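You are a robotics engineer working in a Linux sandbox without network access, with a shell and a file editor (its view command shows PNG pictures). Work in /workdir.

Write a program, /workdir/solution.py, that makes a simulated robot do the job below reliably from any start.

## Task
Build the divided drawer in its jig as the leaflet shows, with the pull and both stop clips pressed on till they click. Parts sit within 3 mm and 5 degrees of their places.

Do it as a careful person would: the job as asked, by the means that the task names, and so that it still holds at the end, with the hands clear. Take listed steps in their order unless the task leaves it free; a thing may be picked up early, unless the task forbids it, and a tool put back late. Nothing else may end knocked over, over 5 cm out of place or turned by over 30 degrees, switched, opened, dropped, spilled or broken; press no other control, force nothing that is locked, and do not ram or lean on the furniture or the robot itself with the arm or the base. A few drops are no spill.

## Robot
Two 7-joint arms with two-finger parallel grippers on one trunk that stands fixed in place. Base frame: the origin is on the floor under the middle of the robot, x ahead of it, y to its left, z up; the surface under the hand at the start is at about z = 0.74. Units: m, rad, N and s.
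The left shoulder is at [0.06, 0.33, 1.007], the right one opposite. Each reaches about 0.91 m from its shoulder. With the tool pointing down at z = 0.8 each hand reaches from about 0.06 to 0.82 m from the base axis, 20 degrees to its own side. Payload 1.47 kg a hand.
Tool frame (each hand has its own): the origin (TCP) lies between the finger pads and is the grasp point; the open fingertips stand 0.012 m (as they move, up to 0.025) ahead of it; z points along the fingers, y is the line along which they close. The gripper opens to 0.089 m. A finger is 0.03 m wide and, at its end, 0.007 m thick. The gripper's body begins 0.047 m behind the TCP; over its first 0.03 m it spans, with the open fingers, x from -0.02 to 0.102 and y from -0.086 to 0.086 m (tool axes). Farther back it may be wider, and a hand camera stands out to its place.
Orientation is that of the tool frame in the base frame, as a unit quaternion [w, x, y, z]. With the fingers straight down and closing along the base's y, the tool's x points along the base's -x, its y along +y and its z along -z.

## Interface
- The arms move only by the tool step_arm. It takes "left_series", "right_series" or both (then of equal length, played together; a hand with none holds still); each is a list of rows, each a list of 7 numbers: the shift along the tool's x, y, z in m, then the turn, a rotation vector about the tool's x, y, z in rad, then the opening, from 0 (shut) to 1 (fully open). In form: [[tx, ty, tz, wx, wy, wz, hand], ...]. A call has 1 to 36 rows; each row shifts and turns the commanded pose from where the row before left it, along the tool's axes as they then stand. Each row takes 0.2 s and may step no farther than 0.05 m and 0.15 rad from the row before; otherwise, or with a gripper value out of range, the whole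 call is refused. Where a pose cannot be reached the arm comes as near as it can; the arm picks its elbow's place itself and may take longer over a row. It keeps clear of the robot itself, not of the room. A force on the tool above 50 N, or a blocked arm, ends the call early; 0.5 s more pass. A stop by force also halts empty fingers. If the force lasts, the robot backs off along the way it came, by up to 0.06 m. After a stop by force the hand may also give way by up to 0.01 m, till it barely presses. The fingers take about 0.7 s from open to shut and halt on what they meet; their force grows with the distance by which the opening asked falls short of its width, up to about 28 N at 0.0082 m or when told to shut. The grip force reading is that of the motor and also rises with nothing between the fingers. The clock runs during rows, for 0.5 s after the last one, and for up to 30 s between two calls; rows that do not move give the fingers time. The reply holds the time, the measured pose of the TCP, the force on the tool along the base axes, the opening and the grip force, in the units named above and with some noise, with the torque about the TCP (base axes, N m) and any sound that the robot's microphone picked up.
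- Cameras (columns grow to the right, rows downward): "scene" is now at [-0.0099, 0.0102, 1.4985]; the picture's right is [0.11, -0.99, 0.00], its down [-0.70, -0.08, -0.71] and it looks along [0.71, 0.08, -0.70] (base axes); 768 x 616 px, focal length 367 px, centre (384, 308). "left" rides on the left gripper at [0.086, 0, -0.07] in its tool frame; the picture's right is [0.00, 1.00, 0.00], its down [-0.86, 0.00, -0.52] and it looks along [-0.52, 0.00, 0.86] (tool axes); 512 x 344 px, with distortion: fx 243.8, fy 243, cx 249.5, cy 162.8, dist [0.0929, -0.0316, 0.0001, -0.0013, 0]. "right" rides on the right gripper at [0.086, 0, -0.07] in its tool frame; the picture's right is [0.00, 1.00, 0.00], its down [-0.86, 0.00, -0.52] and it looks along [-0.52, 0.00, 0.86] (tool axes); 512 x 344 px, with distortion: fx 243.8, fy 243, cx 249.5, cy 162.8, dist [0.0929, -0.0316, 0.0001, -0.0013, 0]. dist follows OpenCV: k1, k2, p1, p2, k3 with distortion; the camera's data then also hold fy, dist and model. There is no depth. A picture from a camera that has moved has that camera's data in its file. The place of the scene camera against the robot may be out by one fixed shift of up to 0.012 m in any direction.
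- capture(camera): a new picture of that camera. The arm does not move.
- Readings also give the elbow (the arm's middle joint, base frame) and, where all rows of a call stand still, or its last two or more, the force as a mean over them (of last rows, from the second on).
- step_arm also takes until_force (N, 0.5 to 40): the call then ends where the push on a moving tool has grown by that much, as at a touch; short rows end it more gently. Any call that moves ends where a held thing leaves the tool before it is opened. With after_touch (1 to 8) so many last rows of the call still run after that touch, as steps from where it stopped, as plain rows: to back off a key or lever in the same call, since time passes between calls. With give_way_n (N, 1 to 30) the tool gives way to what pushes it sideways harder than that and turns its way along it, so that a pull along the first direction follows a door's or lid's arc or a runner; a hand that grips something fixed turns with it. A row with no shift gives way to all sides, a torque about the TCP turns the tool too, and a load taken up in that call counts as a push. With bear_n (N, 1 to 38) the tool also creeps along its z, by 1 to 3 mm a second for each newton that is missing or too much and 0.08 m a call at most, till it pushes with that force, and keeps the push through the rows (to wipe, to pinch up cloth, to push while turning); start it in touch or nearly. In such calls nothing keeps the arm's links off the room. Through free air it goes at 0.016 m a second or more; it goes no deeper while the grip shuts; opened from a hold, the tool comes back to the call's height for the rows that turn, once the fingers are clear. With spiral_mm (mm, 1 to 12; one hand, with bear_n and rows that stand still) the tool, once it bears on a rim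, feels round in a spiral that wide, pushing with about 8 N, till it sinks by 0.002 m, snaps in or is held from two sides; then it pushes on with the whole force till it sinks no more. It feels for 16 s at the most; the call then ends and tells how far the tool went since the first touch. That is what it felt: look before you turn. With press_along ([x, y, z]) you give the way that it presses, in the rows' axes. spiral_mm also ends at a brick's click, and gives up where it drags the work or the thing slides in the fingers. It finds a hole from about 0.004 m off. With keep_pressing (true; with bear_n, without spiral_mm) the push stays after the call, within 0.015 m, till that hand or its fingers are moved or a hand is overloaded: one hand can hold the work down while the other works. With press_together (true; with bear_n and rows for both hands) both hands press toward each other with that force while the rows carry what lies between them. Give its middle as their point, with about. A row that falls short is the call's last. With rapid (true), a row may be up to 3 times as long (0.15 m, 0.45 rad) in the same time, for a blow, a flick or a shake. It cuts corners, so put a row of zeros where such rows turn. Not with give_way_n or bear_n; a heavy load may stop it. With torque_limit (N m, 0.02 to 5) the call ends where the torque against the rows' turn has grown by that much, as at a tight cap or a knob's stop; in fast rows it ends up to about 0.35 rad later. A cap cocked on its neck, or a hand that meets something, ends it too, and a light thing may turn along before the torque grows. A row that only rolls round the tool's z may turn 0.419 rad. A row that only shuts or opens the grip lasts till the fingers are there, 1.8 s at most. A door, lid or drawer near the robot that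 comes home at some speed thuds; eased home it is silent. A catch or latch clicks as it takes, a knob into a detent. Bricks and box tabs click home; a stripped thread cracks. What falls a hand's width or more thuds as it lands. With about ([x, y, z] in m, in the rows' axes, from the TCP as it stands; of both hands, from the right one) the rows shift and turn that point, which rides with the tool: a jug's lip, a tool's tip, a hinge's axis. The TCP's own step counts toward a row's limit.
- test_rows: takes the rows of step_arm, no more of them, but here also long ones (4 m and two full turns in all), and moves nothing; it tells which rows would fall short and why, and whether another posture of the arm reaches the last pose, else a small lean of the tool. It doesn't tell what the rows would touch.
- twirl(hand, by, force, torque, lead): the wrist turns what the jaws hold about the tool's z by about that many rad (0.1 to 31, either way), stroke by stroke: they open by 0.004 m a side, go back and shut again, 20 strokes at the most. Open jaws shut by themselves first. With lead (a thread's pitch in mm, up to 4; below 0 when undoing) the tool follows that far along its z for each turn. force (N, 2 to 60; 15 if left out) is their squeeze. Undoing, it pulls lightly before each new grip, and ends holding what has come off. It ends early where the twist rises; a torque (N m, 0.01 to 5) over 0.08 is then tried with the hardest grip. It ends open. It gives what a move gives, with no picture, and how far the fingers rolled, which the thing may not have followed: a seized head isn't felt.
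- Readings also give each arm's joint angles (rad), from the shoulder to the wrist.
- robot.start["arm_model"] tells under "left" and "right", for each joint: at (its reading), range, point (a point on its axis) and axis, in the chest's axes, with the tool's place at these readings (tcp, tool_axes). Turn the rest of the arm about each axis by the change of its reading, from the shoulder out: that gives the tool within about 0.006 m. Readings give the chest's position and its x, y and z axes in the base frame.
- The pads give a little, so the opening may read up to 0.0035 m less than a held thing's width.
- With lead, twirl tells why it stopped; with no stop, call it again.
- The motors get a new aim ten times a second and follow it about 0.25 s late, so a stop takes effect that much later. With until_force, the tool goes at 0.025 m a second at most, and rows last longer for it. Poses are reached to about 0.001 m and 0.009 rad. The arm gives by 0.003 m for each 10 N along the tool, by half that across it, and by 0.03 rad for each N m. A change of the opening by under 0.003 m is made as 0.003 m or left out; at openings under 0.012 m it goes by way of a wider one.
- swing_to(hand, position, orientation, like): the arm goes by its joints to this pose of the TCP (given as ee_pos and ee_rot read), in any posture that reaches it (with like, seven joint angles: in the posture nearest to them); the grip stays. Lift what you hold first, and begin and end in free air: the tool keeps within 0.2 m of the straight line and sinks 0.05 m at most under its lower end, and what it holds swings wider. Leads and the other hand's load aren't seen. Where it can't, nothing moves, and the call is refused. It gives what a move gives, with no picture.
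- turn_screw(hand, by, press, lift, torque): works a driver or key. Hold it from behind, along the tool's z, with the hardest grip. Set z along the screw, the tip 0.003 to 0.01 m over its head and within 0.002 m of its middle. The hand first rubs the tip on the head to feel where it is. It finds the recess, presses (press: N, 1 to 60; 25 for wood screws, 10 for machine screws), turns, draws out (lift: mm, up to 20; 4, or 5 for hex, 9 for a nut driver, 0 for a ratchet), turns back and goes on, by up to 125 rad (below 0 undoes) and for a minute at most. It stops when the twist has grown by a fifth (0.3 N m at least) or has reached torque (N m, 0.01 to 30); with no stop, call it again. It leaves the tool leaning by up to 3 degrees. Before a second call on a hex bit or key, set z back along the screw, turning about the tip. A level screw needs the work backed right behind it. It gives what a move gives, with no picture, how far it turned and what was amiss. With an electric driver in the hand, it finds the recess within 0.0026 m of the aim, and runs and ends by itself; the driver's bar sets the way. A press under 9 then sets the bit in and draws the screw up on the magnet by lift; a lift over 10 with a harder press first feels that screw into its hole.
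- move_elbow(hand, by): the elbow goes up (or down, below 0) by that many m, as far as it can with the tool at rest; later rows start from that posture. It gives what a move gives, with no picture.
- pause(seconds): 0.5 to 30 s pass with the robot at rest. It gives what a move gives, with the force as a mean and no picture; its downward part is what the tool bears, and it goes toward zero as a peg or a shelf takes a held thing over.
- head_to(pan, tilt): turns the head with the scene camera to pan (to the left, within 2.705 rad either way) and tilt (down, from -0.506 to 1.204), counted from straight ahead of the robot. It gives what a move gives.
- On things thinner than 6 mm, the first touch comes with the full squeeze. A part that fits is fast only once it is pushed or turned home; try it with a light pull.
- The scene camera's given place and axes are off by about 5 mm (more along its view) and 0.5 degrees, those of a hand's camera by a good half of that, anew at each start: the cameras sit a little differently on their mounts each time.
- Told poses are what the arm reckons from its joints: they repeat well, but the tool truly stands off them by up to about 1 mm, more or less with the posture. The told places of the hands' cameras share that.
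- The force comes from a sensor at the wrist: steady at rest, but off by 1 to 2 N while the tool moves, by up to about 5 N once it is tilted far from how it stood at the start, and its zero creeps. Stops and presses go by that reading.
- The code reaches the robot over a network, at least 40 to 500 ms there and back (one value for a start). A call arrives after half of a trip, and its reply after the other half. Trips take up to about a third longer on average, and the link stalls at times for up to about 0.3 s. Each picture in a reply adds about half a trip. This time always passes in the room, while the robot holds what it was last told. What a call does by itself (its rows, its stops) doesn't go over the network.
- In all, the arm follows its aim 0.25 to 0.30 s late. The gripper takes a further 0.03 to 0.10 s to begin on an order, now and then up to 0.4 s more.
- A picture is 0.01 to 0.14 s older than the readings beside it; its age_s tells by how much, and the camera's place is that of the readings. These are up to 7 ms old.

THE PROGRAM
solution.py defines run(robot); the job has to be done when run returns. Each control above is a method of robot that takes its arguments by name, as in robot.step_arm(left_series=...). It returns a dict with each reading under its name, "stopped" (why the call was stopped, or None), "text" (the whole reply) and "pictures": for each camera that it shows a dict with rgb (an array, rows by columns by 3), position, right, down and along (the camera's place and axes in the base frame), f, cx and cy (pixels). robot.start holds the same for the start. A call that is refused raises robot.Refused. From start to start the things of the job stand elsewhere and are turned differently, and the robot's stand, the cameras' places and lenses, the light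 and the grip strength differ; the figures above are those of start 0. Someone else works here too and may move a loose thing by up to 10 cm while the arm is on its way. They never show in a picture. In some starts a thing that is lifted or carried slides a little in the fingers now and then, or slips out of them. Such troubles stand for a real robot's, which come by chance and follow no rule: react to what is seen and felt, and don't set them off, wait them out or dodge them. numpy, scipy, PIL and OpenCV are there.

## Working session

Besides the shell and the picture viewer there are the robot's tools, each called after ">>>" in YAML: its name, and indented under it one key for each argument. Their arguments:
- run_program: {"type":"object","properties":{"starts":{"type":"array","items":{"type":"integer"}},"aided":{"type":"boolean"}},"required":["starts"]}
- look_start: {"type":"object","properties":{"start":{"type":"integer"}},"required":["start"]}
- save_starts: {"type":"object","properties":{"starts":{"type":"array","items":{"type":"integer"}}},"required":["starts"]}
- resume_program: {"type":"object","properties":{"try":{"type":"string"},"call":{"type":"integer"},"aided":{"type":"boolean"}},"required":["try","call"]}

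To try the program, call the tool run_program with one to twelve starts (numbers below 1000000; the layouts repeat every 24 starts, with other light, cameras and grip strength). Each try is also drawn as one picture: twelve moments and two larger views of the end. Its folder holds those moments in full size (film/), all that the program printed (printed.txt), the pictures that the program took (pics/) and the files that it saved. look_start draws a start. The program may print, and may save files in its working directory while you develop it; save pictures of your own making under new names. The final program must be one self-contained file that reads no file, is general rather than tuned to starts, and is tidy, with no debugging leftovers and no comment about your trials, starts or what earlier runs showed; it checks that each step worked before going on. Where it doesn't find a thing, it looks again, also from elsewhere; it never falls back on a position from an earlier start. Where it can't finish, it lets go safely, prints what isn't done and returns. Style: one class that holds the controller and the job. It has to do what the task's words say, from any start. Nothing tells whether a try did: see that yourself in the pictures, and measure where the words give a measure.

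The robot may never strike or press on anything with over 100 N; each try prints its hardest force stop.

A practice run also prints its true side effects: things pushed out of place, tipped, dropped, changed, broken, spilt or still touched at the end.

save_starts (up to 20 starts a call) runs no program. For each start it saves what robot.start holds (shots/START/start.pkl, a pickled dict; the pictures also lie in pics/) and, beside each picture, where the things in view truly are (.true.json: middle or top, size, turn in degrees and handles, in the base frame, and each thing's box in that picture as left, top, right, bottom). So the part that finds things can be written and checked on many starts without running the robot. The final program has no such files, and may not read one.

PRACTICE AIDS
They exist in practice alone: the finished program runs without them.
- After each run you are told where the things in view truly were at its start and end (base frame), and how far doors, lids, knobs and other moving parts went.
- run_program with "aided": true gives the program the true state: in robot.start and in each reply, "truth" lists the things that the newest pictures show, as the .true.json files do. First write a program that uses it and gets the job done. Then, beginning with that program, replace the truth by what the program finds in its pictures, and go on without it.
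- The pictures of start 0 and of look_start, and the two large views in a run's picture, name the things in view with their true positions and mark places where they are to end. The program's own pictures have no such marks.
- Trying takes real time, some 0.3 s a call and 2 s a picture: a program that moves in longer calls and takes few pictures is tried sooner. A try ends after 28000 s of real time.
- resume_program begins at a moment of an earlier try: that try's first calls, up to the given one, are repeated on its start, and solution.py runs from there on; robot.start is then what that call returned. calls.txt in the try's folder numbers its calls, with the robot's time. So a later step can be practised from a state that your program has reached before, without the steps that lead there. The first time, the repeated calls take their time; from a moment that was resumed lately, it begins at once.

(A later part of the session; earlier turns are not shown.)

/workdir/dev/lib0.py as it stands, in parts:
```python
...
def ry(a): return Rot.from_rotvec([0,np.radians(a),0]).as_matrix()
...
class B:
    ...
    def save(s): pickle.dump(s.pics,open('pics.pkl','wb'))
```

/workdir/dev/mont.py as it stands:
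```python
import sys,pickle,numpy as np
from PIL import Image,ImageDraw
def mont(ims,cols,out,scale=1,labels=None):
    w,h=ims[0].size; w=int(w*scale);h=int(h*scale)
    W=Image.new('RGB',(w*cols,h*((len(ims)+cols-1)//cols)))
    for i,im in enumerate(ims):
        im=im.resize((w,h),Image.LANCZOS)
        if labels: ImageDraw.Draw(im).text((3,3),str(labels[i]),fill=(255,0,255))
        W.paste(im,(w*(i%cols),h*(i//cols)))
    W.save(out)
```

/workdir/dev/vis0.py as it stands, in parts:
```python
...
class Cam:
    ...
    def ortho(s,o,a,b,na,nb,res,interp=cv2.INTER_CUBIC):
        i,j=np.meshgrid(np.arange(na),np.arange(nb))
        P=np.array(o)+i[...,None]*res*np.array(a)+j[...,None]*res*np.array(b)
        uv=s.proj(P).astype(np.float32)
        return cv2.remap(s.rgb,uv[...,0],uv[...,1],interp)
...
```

>>> run_program:
  starts: [1]

```text
start 1: the program ran to its end; ended at 68 s after 64 calls; force stops 0; side effects: none; picture: runs/006_start1/film.png
truly, at the start (base frame, m): drawer front middle [0.4, 0.395, 0.778], turned 0.0 degrees; drawer back middle [0.4, 0.345, 0.778], turned 0.0 degrees; drawer side middle [0.41, -0.288, 0.774], turned 0.0 degrees; short divider middle [0.405, 0.202, 0.765], turned 0.0 degrees; long divider middle [0.4, 0.295, 0.765], turned 0.0 degrees; drawer side middle [0.41, -0.335, 0.774], turned 0.0 degrees; short divider middle [0.405, -0.242, 0.765], turned 0.0 degrees; long divider middle [0.4, 0.248, 0.765], turned 0.0 degrees; drawer bin middle [0.685, -0.263, 0.762], turned 40.0 degrees; drawer bin middle [0.463, -0.533, 0.762], turned 75.0 degrees; drawer bin middle [0.382, -0.467, 0.762], turned 94.0 degrees; stop clip middle [0.232, -0.114, 0.75], turned 96.0 degrees; stop clip middle [0.689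, -0.428, 0.75], turned 151.0 degrees; edge pull middle [0.24, -0.463, 0.747], turned 143.0 degrees; drawer leaflet middle [0.681, 0.079, 0.873], turned -90.0 degrees; drawer bottom middle [0.41, -0.02, 0.747], turned -90.0 degrees
truly, at the end (base frame, m): drawer front middle [0.4, 0.395, 0.778], turned 0.0 degrees; drawer back middle [0.4, 0.345, 0.778], turned 0.0 degrees; drawer side middle [0.41, -0.288, 0.774], turned 0.0 degrees; short divider middle [0.405, 0.202, 0.765], turned 0.0 degrees; long divider middle [0.4, 0.295, 0.765], turned 0.0 degrees; drawer side middle [0.41, -0.335, 0.774], turned 0.0 degrees; short divider middle [0.405, -0.242, 0.765], turned 0.0 degrees; long divider middle [0.4, 0.248, 0.765], turned 0.0 degrees; drawer bin middle [0.685, -0.263, 0.762], turned 40.0 degrees; drawer bin middle [0.463, -0.533, 0.762], turned 75.0 degrees; drawer bin middle [0.382, -0.467, 0.762], turned 94.0 degrees; stop clip middle [0.232, -0.114, 0.75], turned 96.0 degrees; stop clip middle [0.689, -0.428, 0.75], turned 151.0 degrees; edge pull middle [0.24, -0.463, 0.747], turned 143.0 degrees; drawer bottom middle [0.41, -0.02, 0.747], turned -90.0 degrees; drawer leaflet middle [0.681, 0.079, 0.873], turned -90.0 degrees
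 -2.] [0.0, -0.3, -0.3] 0.0888 19.9
+3mrad [-0.6  1.8 -0.1] [ 2.  0. -2.] [-0.1, 0.0, -0.4] 0.0888 21.0
+3mrad [-0.6  1.9 -0.1] [ 2.  0. -2.] [0.1, 0.0, -0.3] 0.0888 22.1
+3mrad [-0.6  1.8 -0.1] [  2.   0. -10.] [0.0, 0.0, -0.2] 0.0888 23.2
+3mrad [-0.6  1.9 -0.1] [  2.   0. -10.] [-0.2, 0.0, -0.3] 0.0888 24.3
 cam [-0.1  1.2 -1. ] [ 2.8 -0.1 -9.7]
go left [0.45 0.   0.87] err [ 0.6 -0.5  0.4] [ 0.1 -0.1  0.2] F [0.1, 0.2, 0.0] w 0.0888 pics [] t 28.2
a [ 0.6 -0.5  0.4] [ 1. -1.  3.] [0.1, 0.2, 0.0] 0.0888 28.2
 cam [ 1.1 -1.3  0. ] [2.7 0.  1.6]
pause [ 0.4 -0.2  0.5] [ 1. -1.  0.] [0.2, 0.2, -0.2] 0.0888 30.0
pause [ 0.4 -0.1  0.5] [ 1. -1.  0.] [-0.1, 0.1, -0.1] 0.0888 31.4
pause [ 0.4 -0.1  0.5] [ 1. -1.  0.] [0.0, -0.1, 0.0] 0.0888 32.7
 cam [ 0.9 -1.3  0.1] [2.7 0.  0.8]
zero [ 0.4 -0.2  0.5] [ 1. -1.  0.] [0.1, 0.1, -0.2] 0.0888 34.2
zero [ 0.4 -0.2  0.5] [ 1. -1.  0.] [0.1, 0.1, -0.1] 0.0888 35.3
zero [ 0.4 -0.1  0.5] [ 1. -1.  0.] [0.0, 0.1, 0.0] 0.0888 36.4
corr [0.5 0.3 0.4] [-8.  0.  0.] [0.2, 0.1, 0.0] 0.0888 37.5
corr [-0.5 -0.4 -0.3] [ 3. -0.  0.] [-0.2, -0.2, 0.0] 0.0888 38.5
corr [ 0.3 -0.5  1. ] [ 1. -1.  0.] [0.0, 0.0, 0.0] 0.0888 39.7
corr [-0.8  0.6 -0.4] [ 3. -0.  0.] [-0.2, -0.2, -0.3] 0.0888 40.7
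 cam [-0.  -0.4 -0.8] [2.5 0.  0.4]
+.3y [-0.7  0.5 -0.4] [ 3. -0.  0.] [-0.1, -0.2, -0.3] 0.0888 42.3
+.3y [-0.7  0.5 -0.3] [ 3. -0.  0.] [0.0, -0.3, -0.2] 0.0888 43.4
+.3y [-0.7  0.5 -0.3] [ 3. -0.  0.] [-0.1, -0.2, -0.3] 0.0888 44.5
+.3y [-1.8  0.5 -0.4] [ 3. -0.  0.] [0.2, -0.2, -0.2] 0.0888 45.5
+.3y [-1.7  0.6 -0.4] [ 3. -0.  0.] [0.2, -0.2, -0.3] 0.0888 46.6
+3mrad [-1.7  0.6 -0.4] [ 3. -0.  0.] [0.2, -0.2, -0.3] 0.0888 47.7
+3mrad [-1.7  0.5 -0.3] [ 3. -0. -8.] [0.0, -0.1, -0.5] 0.0888 48.7
+3mrad [-1.7  0.6 -0.4] [ 3. -0. -8.] [0.0, -0.2, -0.4] 0.0888 49.8
+3mrad [-1.7  0.6 -0.4] [ 3. -0. -8.] [0.0, 0.0, -0.5] 0.0888 50.9
 cam [-1.  -0.4 -0.9] [ 2.7 -0.3 -8.3]
go left [ 0.41 -0.02  0.9 ] err [-0.5  0.7 -0.5] [-0.2 -0.1 -0.6] F [-0.1, -0.1, -0.1] w 0.0888 pics [] t 54.8
1 0.0888 0.1 55.9
0.6 0.0528 0.1 57.8
0.4 0.036 0.0 59.6
0.3 0.0267 0.1 61.5
0.2 0.0182 0.0 63.3
0.1 0.0079 0.1 65.0
0 0.0 22.2 66.8
{'stopped': None, 'text': 'left hand would fall short: row 2 (row 2: the arm is stretched; short by 0.532 m and 0.0 rad; no clear posture reaches the last pose from here)', 'left hand would fall short': 'row 2 (row 2: the arm is stretched; short by 0.532 m and 0.0 rad; no clear posture reaches the last pose from here)', 'pictures': {}}
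```

```bash
cd /workdir; cat runs/006*/printed.txt | cut -c1-700 | head -32
```

```text
go left [0.4  0.1  0.95] err [ 0.   0.  -0.6] [ 0.1  0.  -0.1] F [-0.1, -0.3, 0.1] w 0.0888 pics [] t 1.6
a [ 0.   0.  -0.6] [ 2.  0. -2.] [-0.1, -0.3, 0.1] 0.0888 1.6
 cam [ 0.6 -0.9 -0.9] [ 2.4 -0.5 -1. ]
pause [ 0.4  0.  -0.1] [ 2.  0. -2.] [0.0, 0.0, 0.0] 0.0888 3.4
pause [ 0.4  0.  -0.1] [ 2.  0. -2.] [0.0, 0.0, 0.0] 0.0888 4.7
pause [ 0.4  0.  -0.1] [ 2.  0. -2.] [0.0, 0.0, 0.0] 0.0888 6.0
 cam [ 0.9 -0.9 -0.8] [ 2.4  0.1 -0.8]
zero [ 0.4  0.  -0.1] [ 2.  0. -2.] [0.0, 0.0, 0.0] 0.0888 7.5
zero [ 0.4  0.  -0.1] [ 2.  0. -2.] [-0.1, 0.0, 0.1] 0.0888 8.6
zero [ 0.4  0.  -0.1] [ 2.  0. -2.] [-0.2, 0.1, 0.1] 0.0888 9.7
corr [ 0.4  0.  -0.1] [ 2.  0. -2.] [-0.3, 0.1, 0.0] 0.0888 10.8
corr [-0.7 -0.1 -0.1] [-6.  2.  6.] [-0.2, 0.1, 0.1] 0.0888 11.8
corr [ 0.5 -0.2  0.3] [ 2.  0. -2.] [0.1, 0.0, -0.1] 0.0888 12.8
corr [-0.6 -0.1 -0.1] [ 2.  0. -2.] [0.0, -0.1, -0.1] 0.0888 13.9
 cam [ 0.1 -0.8 -0.7] [ 2.4 -0.2 -1.1]
+.3y [-0.5 -0.1  0. ] [ 2.  0. -2.] [0.2, -0.1, 0.1] 0.0888 15.5
+.3y [-0.6  1.  -0.1] [ 2.  0. -2.] [0.0, 0.0, 0.1] 0.0888 16.6
+.3y [-0.6  0.9 -0.1] [ 2.  0. -2.] [-0.2, -0.1, 0.1] 0.0888 17.6
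+.3y [-0.6  1.  -0.1] [ 2.  0. -2.] [0.0, -0.1, 0.0] 0.0888 18.8
+.3y [-0.6  2.  -0.2] [ 2.  0. -2.] [0.0, -0.3, -0.3] 0.0888 19.9
+3mrad [-0.6  1.8 -0.1] [ 2.  0. -2.] [-0.1, 0.0, -0.4] 0.0888 21.0
+3mrad [-0.6  1.9 -0.1] [ 2.  0. -2.] [0.1, 0.0, -0.3] 0.0888 22.1
+3mrad [-0.6  1.8 -0.1] [  2.   0. -10.] [0.0, 0.0, -0.2] 0.0888 23.2
+3mrad [-0.6  1.9 -0.1] [  2.   0. -10.] [-0.2, 0.0, -0.3] 0.0888 24.3
 cam [-0.1  1.2 -1. ] [ 2.8 -0.1 -9.7]
go left [0.45 0.   0.87] err [ 0.6 -0.5  0.4] [ 0.1 -0.1  0.2] F [0.1, 0.2, 0.0] w 0.0888 pics [] t 28.2
a [ 0.6 -0.5  0.4] [ 1. -1.  3.] [0.1, 0.2, 0.0] 0.0888 28.2
 cam [ 1.1 -1.3  0. ] [2.7 0.  1.6]
pause [ 0.4 -0.2  0.5] [ 1. -1.  0.] [0.2, 0.2, -0.2] 0.0888 30.0
pause [ 0.4 -0.1  0.5] [ 1. -1.  0.] [-0.1, 0.1, -0.1] 0.0888 31.4
pause [ 0.4 -0.1  0.5] [ 1. -1.  0.] [0.0, -0.1, 0.0] 0.0888 32.7
 cam [ 0.9 -1.3  0.1] [2.7 0.  0.8]
```

```bash
cd /workdir; cat > dev/grid.py <<'E'
import numpy as np, cv2
from PIL import Image, ImageDraw
def ortho_grid(cam,o,a,b,ra,rb,res,tick=5,lines=False):
    """o origin; a,b unit axes; ra,rb ranges in mm; res mm per px"""
    o=np.array(o,float);a=np.array(a,float);b=np.array(b,float)
    na=int((ra[1]-ra[0])/res);nb=int((rb[1]-rb[0])/res)
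    im=cam.ortho(o+a*ra[0]/1000+b*rb[0]/1000,a,b,na,nb,res/1000)
    I=Image.fromarray(im);d=ImageDraw.Draw(I)
    for v in range(int(np.ceil(ra[0])),int(ra[1])+1):
        x=(v-ra[0])/res
        if v%tick==0: d.line([x,0,x,nb if lines else 10],fill=(0,0,255)); d.text((x+2,10),str(v),fill=(0,0,255))
        elif res<0.2: d.line([x,0,x,4],fill=(0,0,255))
    for v in range(int(np.ceil(rb[0])),int(rb[1])+1):
        y=(v-rb[0])/res
        if v%tick==0: d.line([0,y,na if lines else 10,y],fill=(0,0,255)); d.text((12,y-5),str(v),fill=(0,0,255))
        elif res<0.2: d.line([0,y,4,y],fill=(0,0,255))
    return I
def stack(rows,out):
    W=max(sum(i.size[0] for i in r) for r in rows);H=sum(max(i.size[1] for i in r) for r in rows)
    I=Image.new('RGB',(W,H));y=0
    for r in rows:
        x=0
        for i in r: I.paste(i,(x,y));x+=i.size[0]
        y+=max(i.size[1] for i in r)
    I.save(out)
E
cat > /tmp/a.py <<'E'
import sys; sys.path.insert(0,'dev')
from vis0 import *
from grid import *
P=pickle.load(open('runs/005_start1/pics.pkl','rb')); x=np.load('dev/cal005.npy')
C=[Cam(p,x[6:12] if p['cam']=='left' else None) for p in P]
X,Y=[1,0,0],[0,1,0]
rows=[]
rows.append([ortho_grid(C[11],[0.4,0.395,0.812],X,Y,(-155,5),(-12,12),0.09),])
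rows.append([ortho_grid(C[11],[0.4,0.395,0.812],X,Y,(-5,155),(-12,12),0.09),])
rows.append([ortho_grid(C[7],[0.4,0.345,0.812],X,Y,(-155,5),(-12,12),0.09),])
rows.append([ortho_grid(C[6],[0.4,0.345,0.812],X,Y,(-155,-105),(-12,12),0.06),ortho_grid(C[6],[0.4,0.395,0.812],X,Y,(-155,-105),(-12,12),0.06)])
rows.append([ortho_grid(C[12],[0.41,-0.288,0.805],X,Y,(-102,-22),(-12,12),0.09),ortho_grid(C[12],[0.41,-0.288,0.805],X,Y,(22,102),(-12,12),0.09)])
stack(rows,'dev/a.png')
E
python3 /tmp/a.py
```

```text
(no output)
```

View /workdir/dev/a.png

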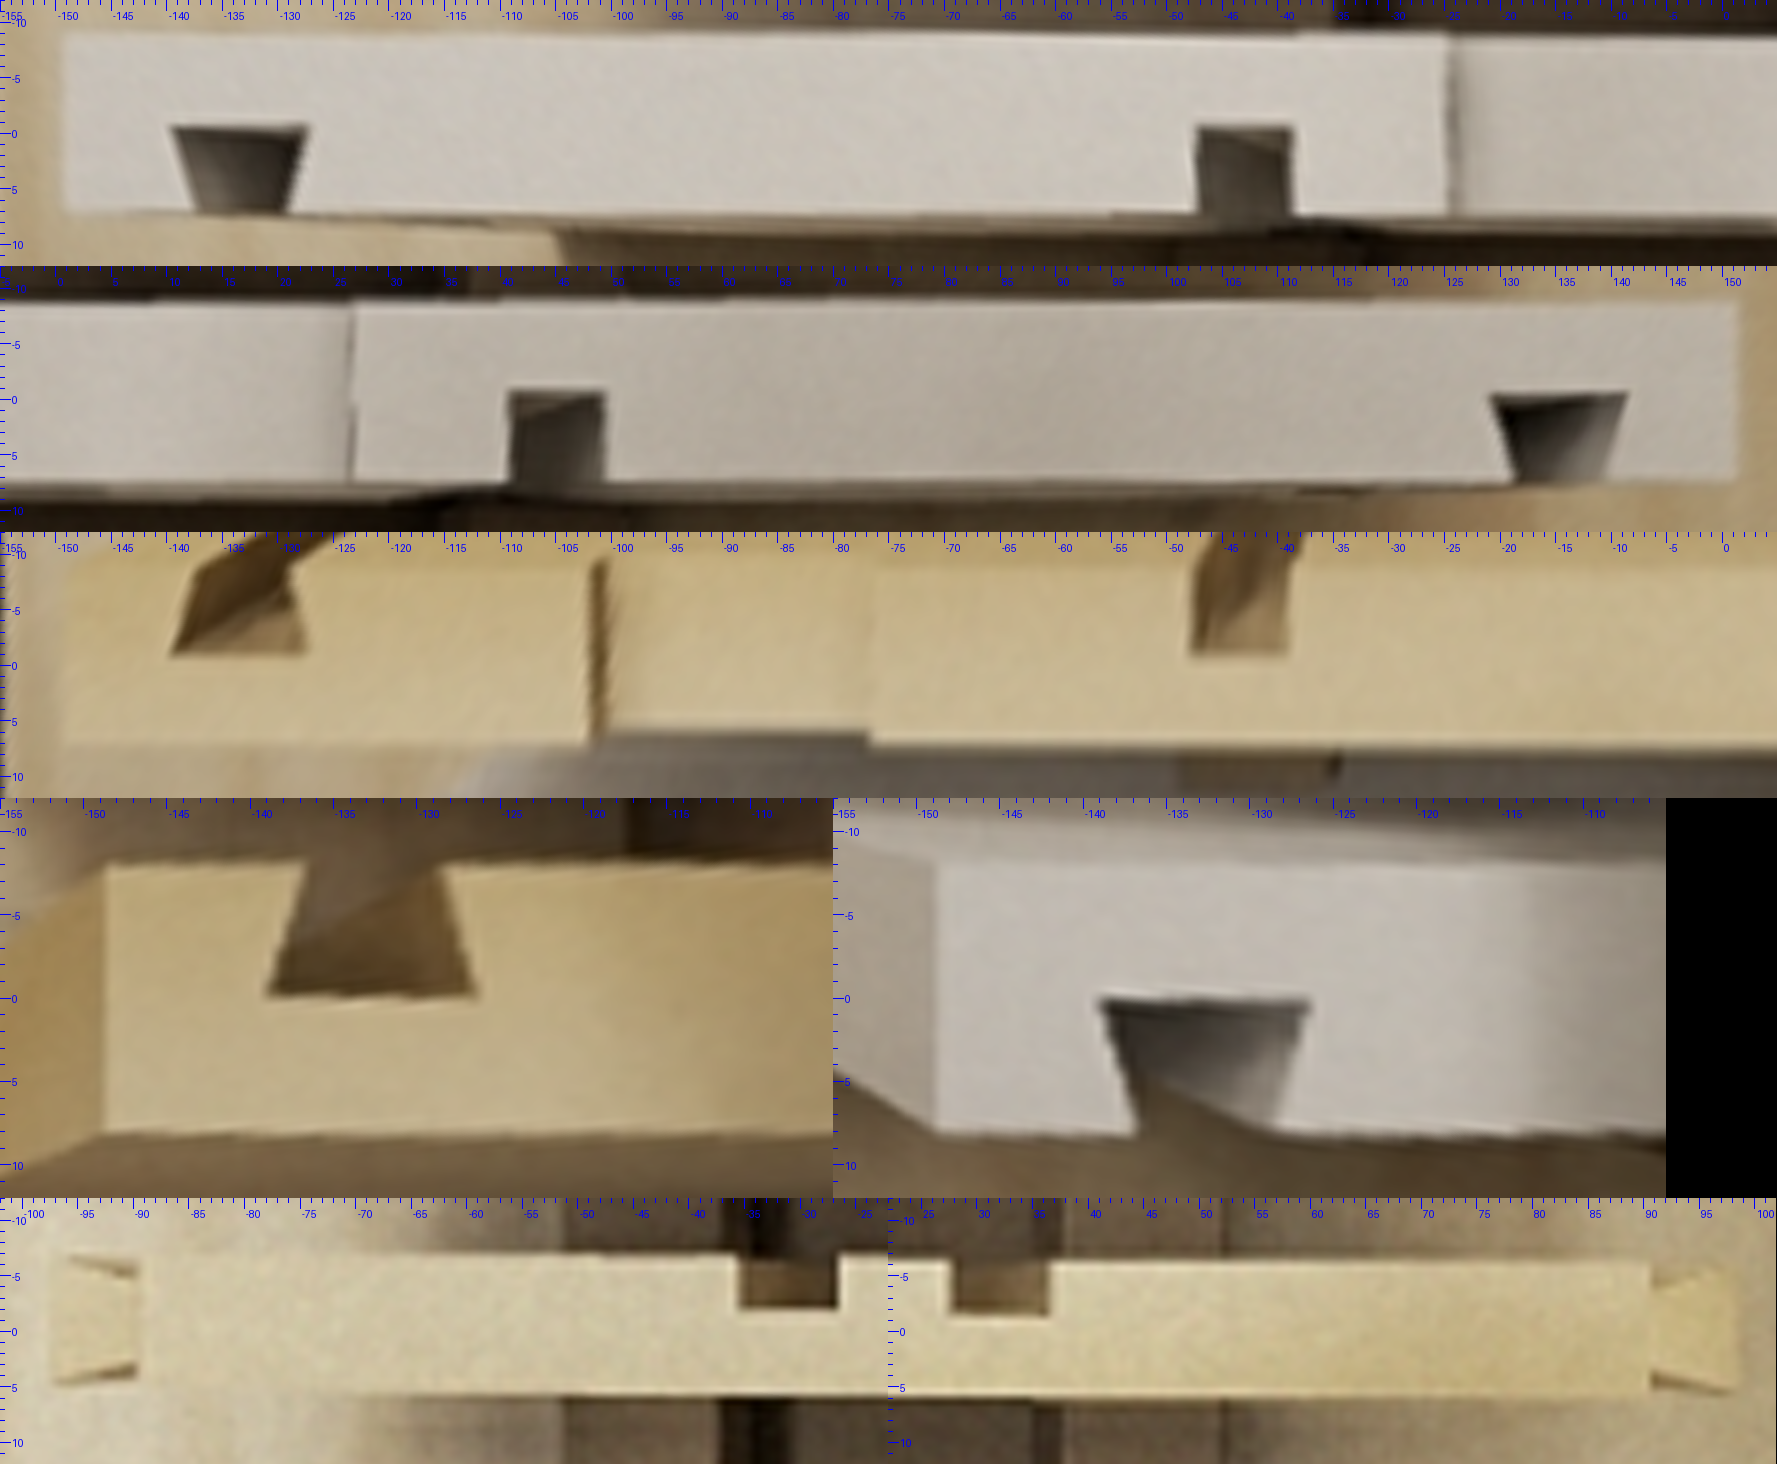

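```bash
cd /workdir; cat > /tmp/a.py <<'E'
import sys; sys.path.insert(0,'dev')
from vis0 import *
from grid import *
P=pickle.load(open('runs/005_start1/pics.pkl','rb')); x=np.load('dev/cal005.npy')
C=[Cam(p,x[6:12] if p['cam']=='left' else None) for p in P]
X,Y,Z=[1,0,0],[0,1,0],[0,0,-1]
J=[0.4107,-0.0203]
rows=[]
rows.append([ortho_grid(C[3],[*J,0.766],Y,X,(70,175),(-128,-55),0.12,5),ortho_grid(C[9],[J[0],J[1]+0.151,0.74],X,Z,(-125,-20),(-40,5),0.12)])
rows.append([ortho_grid(C[1],[J[0]+0.106,J[1],0.74],Y,Z,(70,175),(-35,5),0.12),ortho_grid(C[8],[0.405,0.198,0.74],X,Z,(-100,5),(-50,5),0.12)])
rows.append([ortho_grid(C[8],[0.40,0.244,0.74],X,Z,(-135,-30),(-50,5),0.12),ortho_grid(C[14],[0.41,-0.341,0.74],X,Z,(-105,0),(-70,5),0.12)])
stack(rows,'dev/a.png')
from mont import *
P=pickle.load(open('runs/006_start1/pics.pkl','rb'))
P=[p for p in P if p['tag'].startswith('g')]
mont([Image.fromarray(p['rgb']) for p in P],4,'dev/b.png',0.9,[p['tag'] for p in P])
E
python3 /tmp/a.py
```

```text
(no output)
```

View /workdir/dev/a.png

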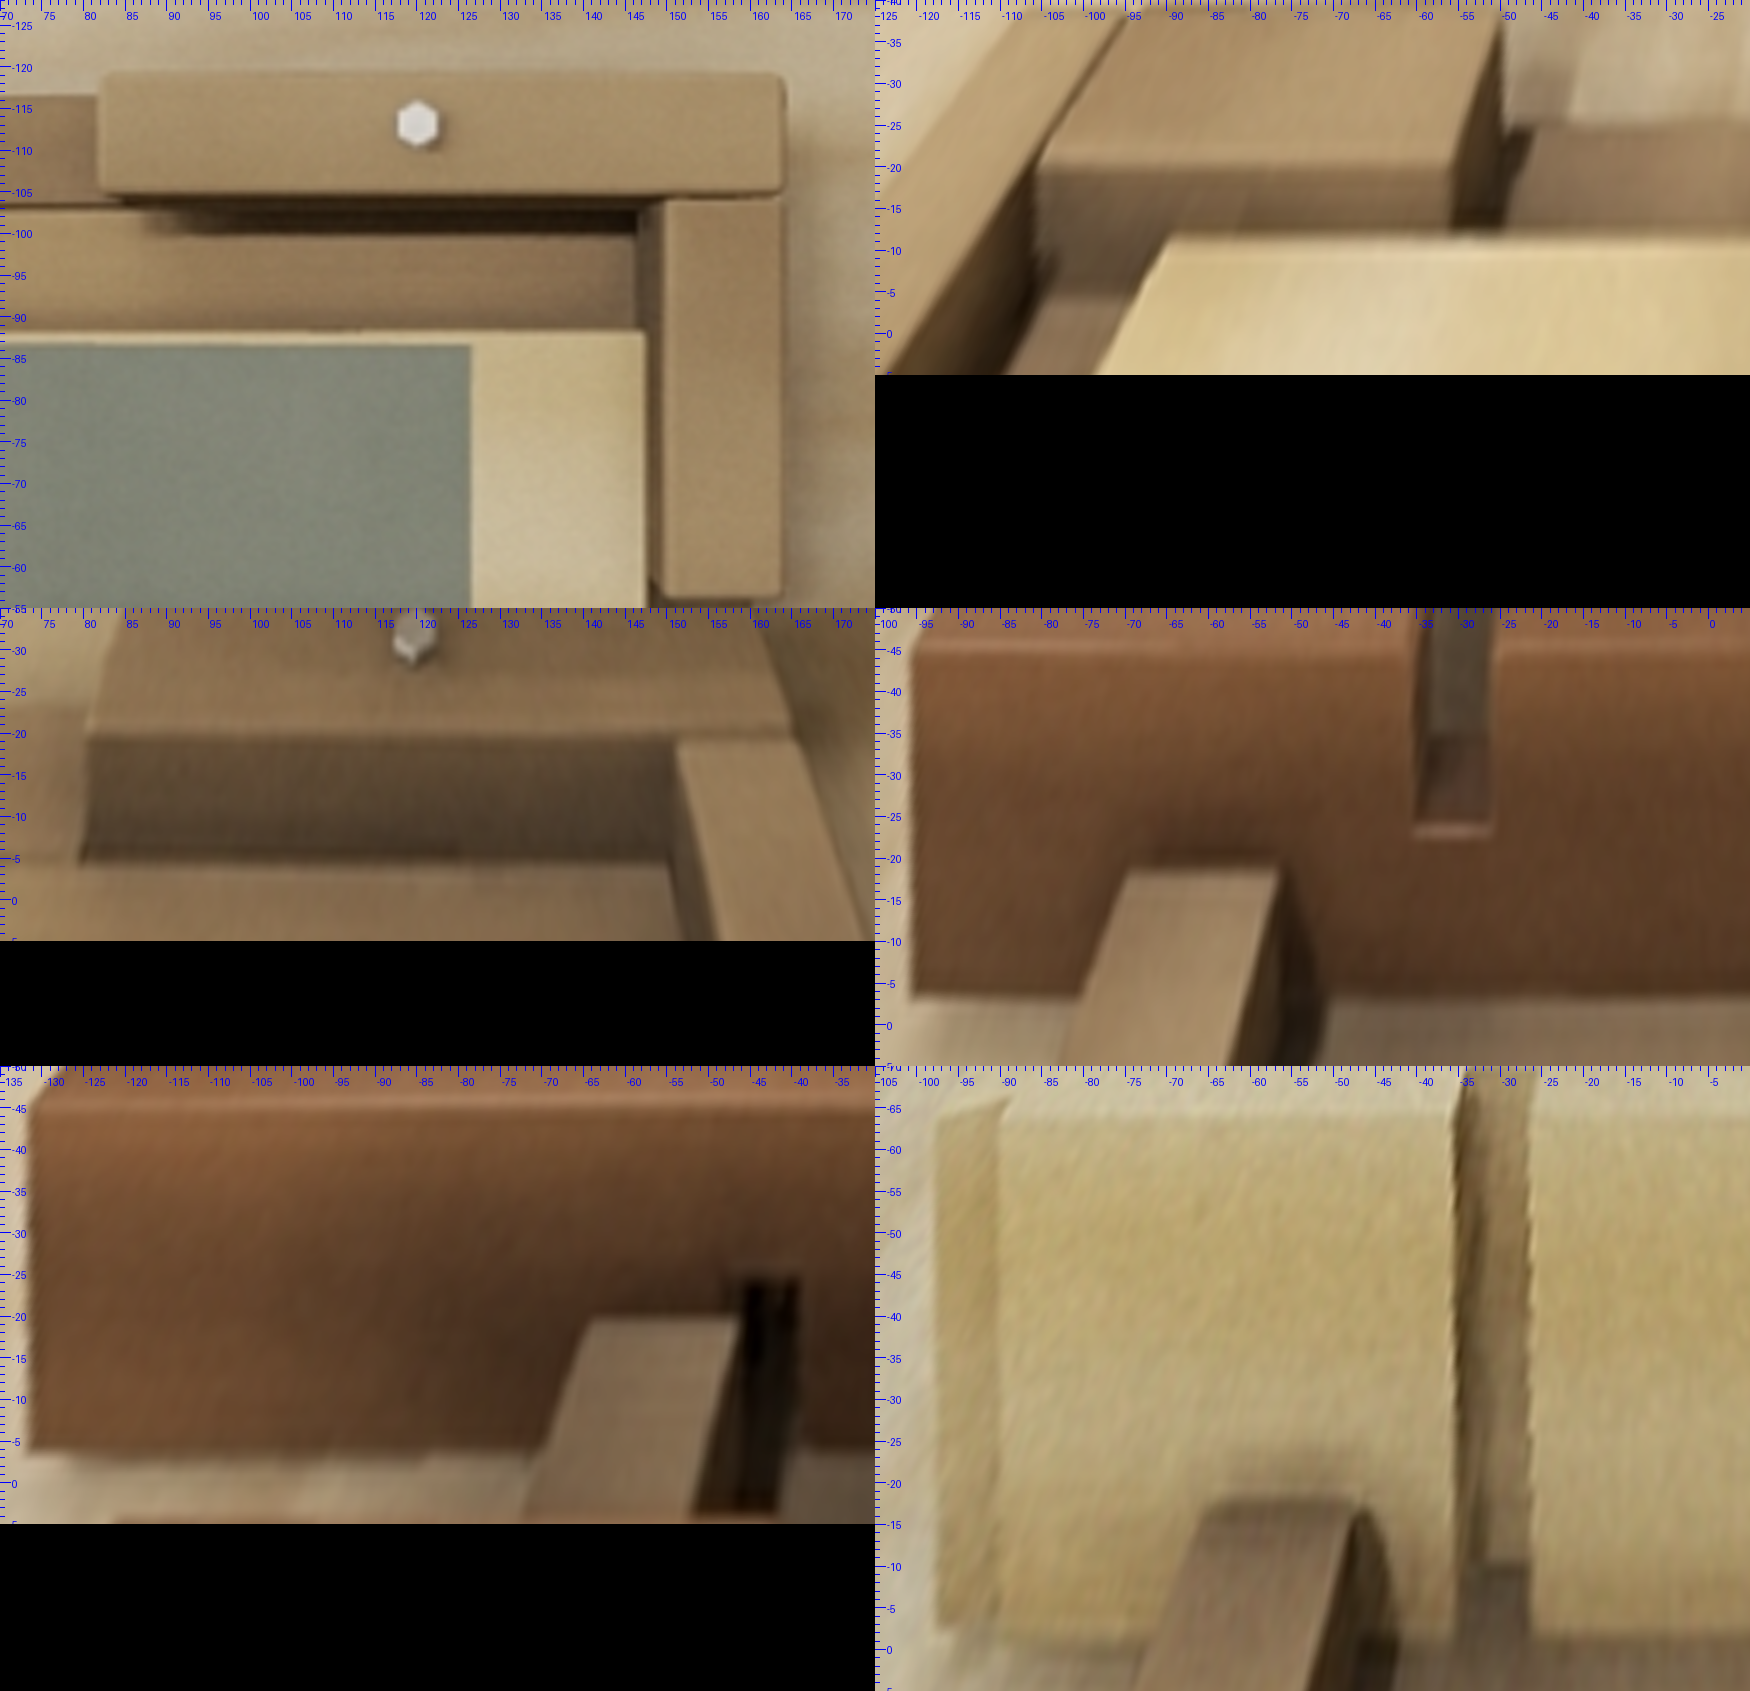

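View /workdir/dev/b.png

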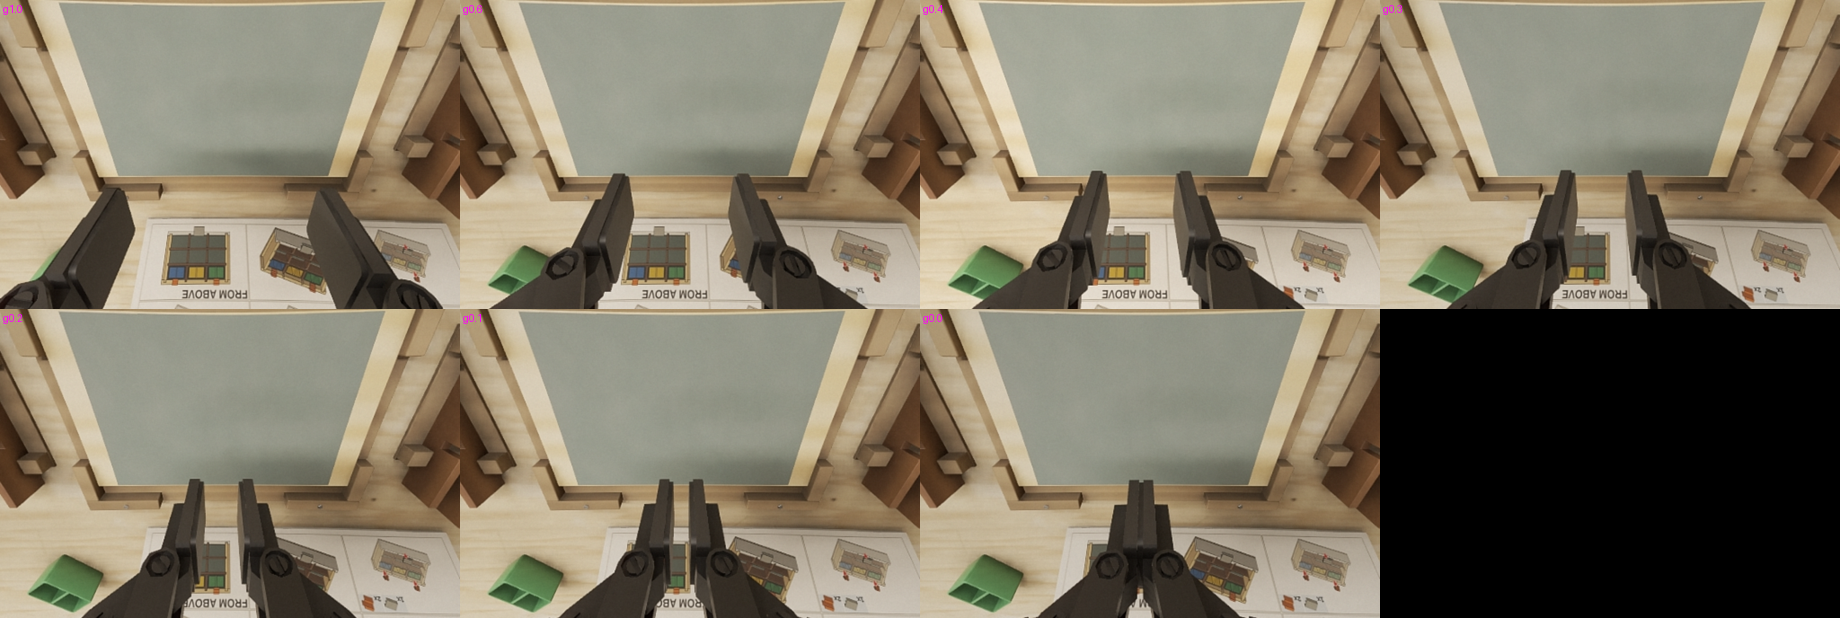

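```bash
cd /workdir; cat > /tmp/r.py <<'E'
import numpy as np, sys
sys.path.insert(0,'dev')
from lib0 import *
S={'left':np.array([0.06,0.33,1.007]),'right':np.array([0.06,-0.33,1.007])}
def stretch(h,p,z):
    F=np.array(p)-0.247*z-S[h]; a=F@z; r=np.sqrt(max(F@F-a*a,0)); return np.hypot(a,r-0.076)
LIM=0.638
print('back panel: min x-lean (deg) for y-lean/offset')
for xj,yj in [(0.61,-0.07),(0.61,0.08),(0.66,-0.12),(0.66,-0.02),(0.66,0.08),(0.71,-0.07),(0.71,-0.02),(0.71,0.03),(0.71,0.08)]:
    o=f'{xj} {yj}: '
    for h,sg in(('left',1),('right',-1)):
        o+=h[0]+' '
        for lean,off in((0,0),(30,0),(45,0),(60,0),(45,0.04),(45,0.08)):
            for ph in range(0,40):
                z=ry(-ph)@np.array([0,-sg*np.sin(np.radians(lean)),-np.cos(np.radians(lean))])
                if stretch(h,[xj+0.097-0.06*np.sin(np.radians(ph)),yj+sg*off,0.813],z)<LIM:break
            o+=f'{ph:3d}'
        o+=' | '
    print(o)
print('far long divider: min y-lean for offset 0, .088 ; near')
for xj,yj in [(0.61,-0.07),(0.66,-0.12),(0.66,-0.02),(0.66,0.08),(0.71,-0.07),(0.71,-0.02),(0.71,0.03),(0.71,0.08)]:
    o=f'{xj} {yj}: '
    for dx in(0.0315,-0.0315):
      for h,sg in(('left',1),('right',-1)):
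        o+=h[0]+' '
        for off in(0,0.088):
            for lean in range(0,91):
                z=np.array([0,-sg*np.sin(np.radians(lean)),-np.cos(np.radians(lean))])
                if stretch(h,[xj+dx,yj+sg*off,0.81],z)<LIM:break
            o+=f'{lean:3d}'
        o+=' | '
    print(o)
print('x-lean needed: sides(+,-), short(+,-), bins(+,0,-), clips(+,-), pull; rack picks side, short')
for xj,yj in [(0.61,-0.07),(0.61,0.08),(0.66,-0.12),(0.66,-0.02),(0.66,0.08),(0.71,-0.07),(0.71,-0.02),(0.71,0.03),(0.71,0.08)]:
    o=f'{xj} {yj:5}: '
    for h in('left','right'):
        o+=h[0]+' '
        for grp in ([(0,.134,.83),(0,-.134,.83)],[(0,.0435,.83),(0,-.0435,.83)],[(.062,.087,.82),(.062,0,.82),(.062,-.087,.82)],[(.097,.089,.84),(.097,-.089,.84)],[(-.1,0,.83)],[(0,-.268,.82),(0,-.222,.8)]):
            for dx,dy,zz in grp:
                for lean in range(0,91):
                    z=np.array([np.sin(np.radians(lean)),0,-np.cos(np.radians(lean))])
                    if stretch(h,[xj+dx,yj+dy,zz],z)<LIM:break
                o+=f'{lean:3d}'
            o+=','
        o+=' | '
    print(o)
E
python3 /tmp/r.py
```

```text
back panel: min x-lean (deg) for y-lean/offset
0.61 -0.07: l  11  0  0  0  0  0 | r   0  0  0  0  0  0 | 
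0.61 0.08: l   0  0  0  0  0  0 | r  13  0  0  0  0  0 | 
0.66 -0.12: l  30 15 12 12  7  4 | r   4  0  0  0  0  0 | 
0.66 -0.02: l  15  5  2  1  0  0 | r  11  2  0  0  0  0 | 
0.66 0.08: l   6  0  0  0  0  0 | r  23 11  7  7  4  1 | 
0.71 -0.07: l  33 22 21 24 17 14 | r  17 11 10 13  9  9 | 
0.71 -0.02: l  26 17 16 18 13 11 | r  21 14 13 15 11 10 | 
0.71 0.03: l  20 13 12 15 10  9 | r  27 18 17 19 14 11 | 
0.71 0.08: l  16 10 10 13  9  9 | r  35 23 22 25 18 14 | 
far long divider: min y-lean for offset 0, .088 ; near
0.61 -0.07: l   0  0 | r   0  0 | l   0  0 | r   0  0 | 
0.66 -0.12: l  30  8 | r   0  0 | l   5  0 | r   0  0 | 
0.66 -0.02: l   5  0 | r   0  0 | l   0  0 | r   0  0 | 
0.66 0.08: l   0  0 | r  19  0 | l   0  0 | r   0  0 | 
0.71 -0.07: l  59 25 | r  13  0 | l  11  0 | r   0  0 | 
0.71 -0.02: l  35 13 | r  24  4 | l   0  0 | r   0  0 | 
0.71 0.03: l  22  2 | r  38 15 | l   0  0 | r   2  0 | 
0.71 0.08: l  10  0 | r  90 27 | l   0  0 | r  14  0 | 
x-lean needed: sides(+,-), short(+,-), bins(+,0,-), clips(+,-), pull; rack picks side, short
0.61 -0.07: l   0 20,  0  0,  0  6 23,  3 34,  0, 90 90, | r   0  0,  0  0,  0  0  0,  7  0,  0,  0  0, | 
0.61  0.08: l   0  0,  0  0,  0  0  0,  0  6,  0, 15  4, | r  22  0,  1  0, 26  8  0, 37  4,  0,  0  0, | 
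0.66 -0.12: l   0 61,  4 22, 12 28 73, 21 90,  0, 90 90, | r   0  0,  0  0,  4  0  0, 13  0,  0,  0  0, | 
0.66 -0.02: l   0 19,  0  2,  1 10 25,  9 36,  0, 90 53, | r  11  0,  0  0, 17  5  0, 28  6,  0,  0  0, | 
0.66  0.08: l   0  1,  0  0,  0  0  9,  2 18,  0, 28 16, | r  37  0, 13  0, 42 20  7, 62 16,  0,  0  0, | 
0.71 -0.07: l   0 54,  9 23, 18 32 90, 27 90,  0, 90 90, | r  14  0,  2  0, 23 12  6, 34 14,  0,  0  0, | 
0.71 -0.02: l   0 33,  3 14, 12 23 42, 21 63,  0, 90 90, | r  23  0,  8  0, 32 18  9, 45 18,  0,  0  0, | 
0.71  0.03: l   0 21,  0  7,  8 16 30, 17 42,  0, 90 49, | r  36  0, 16  4, 45 25 13, 90 23,  0,  0  0, | 
0.71  0.08: l   0 13,  0  1,  5 11 21, 14 32,  0, 46 30, | r  62  0, 26 10, 90 34 19, 90 29,  0,  0  0, | 
```

```bash
cd /workdir; cat > /tmp/a.py <<'E'
import sys; sys.path.insert(0,'dev')
from vis0 import *
from grid import *
P=pickle.load(open('runs/005_start1/pics.pkl','rb')); x=np.load('dev/cal005.npy')
C=[Cam(p,x[6:12] if p['cam']=='left' else None) for p in P]
Z=np.array([0,0,-1.])
def ax(a): a=np.radians(a); return np.array([np.cos(a),np.sin(a),0]),np.array([-np.sin(a),np.cos(a),0])
u,v=ax(96); c=np.array([0.232,-0.114,0.74])
r1=[ortho_grid(C[21],c+u*0.012,v,Z,(-24,24),(-36,6),0.08),ortho_grid(C[23],c-u*0.012,v,Z,(-24,24),(-36,6),0.08)]
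u,v=ax(143); c=np.array([0.24,-0.463,0.74])
r1.append(ortho_grid(C[17],c-u*0.025,v,Z,(-26,26),(-22,6),0.08))
u,v=ax(75); c=np.array([0.463,-0.533,0.784])
r2=[ortho_grid(C[15],c,u,v,(-45,45),(-32,32),0.1)]
u,v=ax(94); c=np.array([0.382,-0.467,0.784])
r2.append(ortho_grid(C[15],c,u,v,(-45,45),(-32,32),0.1))
stack([r1,r2],'dev/a.png')
for s in range(24):
    d=pickle.load(open(f'shots/{s}/start.pkl','rb'))
    if abs(d['left_ee_pos'][1])>0.3 or abs(d['right_ee_pos'][1])>0.35: print(s,*[(d[h+'_ee_pos'],d[h+'_ee_rot'],d[h+'_joint angles']) for h in('left','right')])
E
python3 /tmp/a.py
```

```text
8 ([0.3409, 0.6157, 1.0229], [0.0, 0.0, 1.0, -0.001], [-0.665, -0.262, -0.115, 2.149, -0.03, 1.253, 2.375]) ([0.4445, -0.1291, 1.0357], [0.0, 0.0, 1.0, 0.0], [1.019, -0.175, -0.496, 2.007, -0.086, 1.288, -2.587])
9 ([0.4774, 0.6338, 0.9999], [0.0, 0.0, 1.0, 0.0], [-0.311, 0.143, -0.342, 1.78, 0.051, 1.225, 2.475]) ([0.3177, -0.6365, 0.994], [0.0, 0.0, 1.0, -0.001], [-0.801, -0.25, -0.065, 2.222, -0.017, 1.168, 2.286])
11 ([0.495, 0.6082, 0.9965], [0.0, 0.0, 1.0, 0.0], [-0.251, 0.145, -0.342, 1.789, 0.051, 1.216, 2.536]) ([0.2995, -0.6513, 1.033], [0.0, -0.001, 1.0, 0.0], [-0.442, -0.293, -0.428, 2.122, -0.124, 1.29, 2.321])
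15 ([0.3309, 0.625, 1.056], [0.0, 0.0, 1.0, 0.0], [-0.494, -0.279, -0.29, 2.059, -0.08, 1.351, 2.386]) ([0.3734, -0.5791, 1.0836], [0.0, 0.0, 1.0, 0.0], [-0.55, -0.265, -0.103, 1.981, -0.028, 1.426, 2.496])
17 ([0.4064, 0.5309, 1.0782], [0.0, 0.0, 1.0, 0.001], [-1.15, -0.316, 0.525, 1.995, 0.157, 1.422, 2.473]) ([0.429, -0.3233, 1.002], [0.0, 0.001, 1.0, 0.0], [1.194, -0.691, -0.93, 2.265, -0.55, 1.37, -2.627])
18 ([0.4479, 0.1175, 1.0265], [0.0, 0.0, 1.0, 0.0], [0.716, -0.126, -0.202, 2.004, -0.026, 1.26, -2.618]) ([0.4571, -0.3813, 1.0052], [0.0, 0.001, 1.0, 0.0], [-1.03, -0.377, 0.791, 2.187, 0.281, 1.239, 2.772])
21 ([0.4663, 0.6484, 1.0038], [0.0, 0.0, 1.0, 0.0], [-0.616, 0.134, -0.054, 1.772, 0.007, 1.236, 2.471]) ([0.3285, -0.6269, 1.0519], [0.0, 0.0, 1.0, 0.0], [-0.761, -0.267, -0.065, 2.073, -0.017, 1.335, 2.321])
23 ([0.4472, 0.1198, 1.0185], [0.0, 0.0, 1.0, 0.0], [0.712, -0.127, -0.202, 2.03, -0.028, 1.237, -2.621]) ([0.4673, -0.3612, 0.9824], [0.0, 0.001, 1.0, 0.0], [1.307, -0.656, -1.141, 2.183, -0.609, 1.321, -2.709])
```

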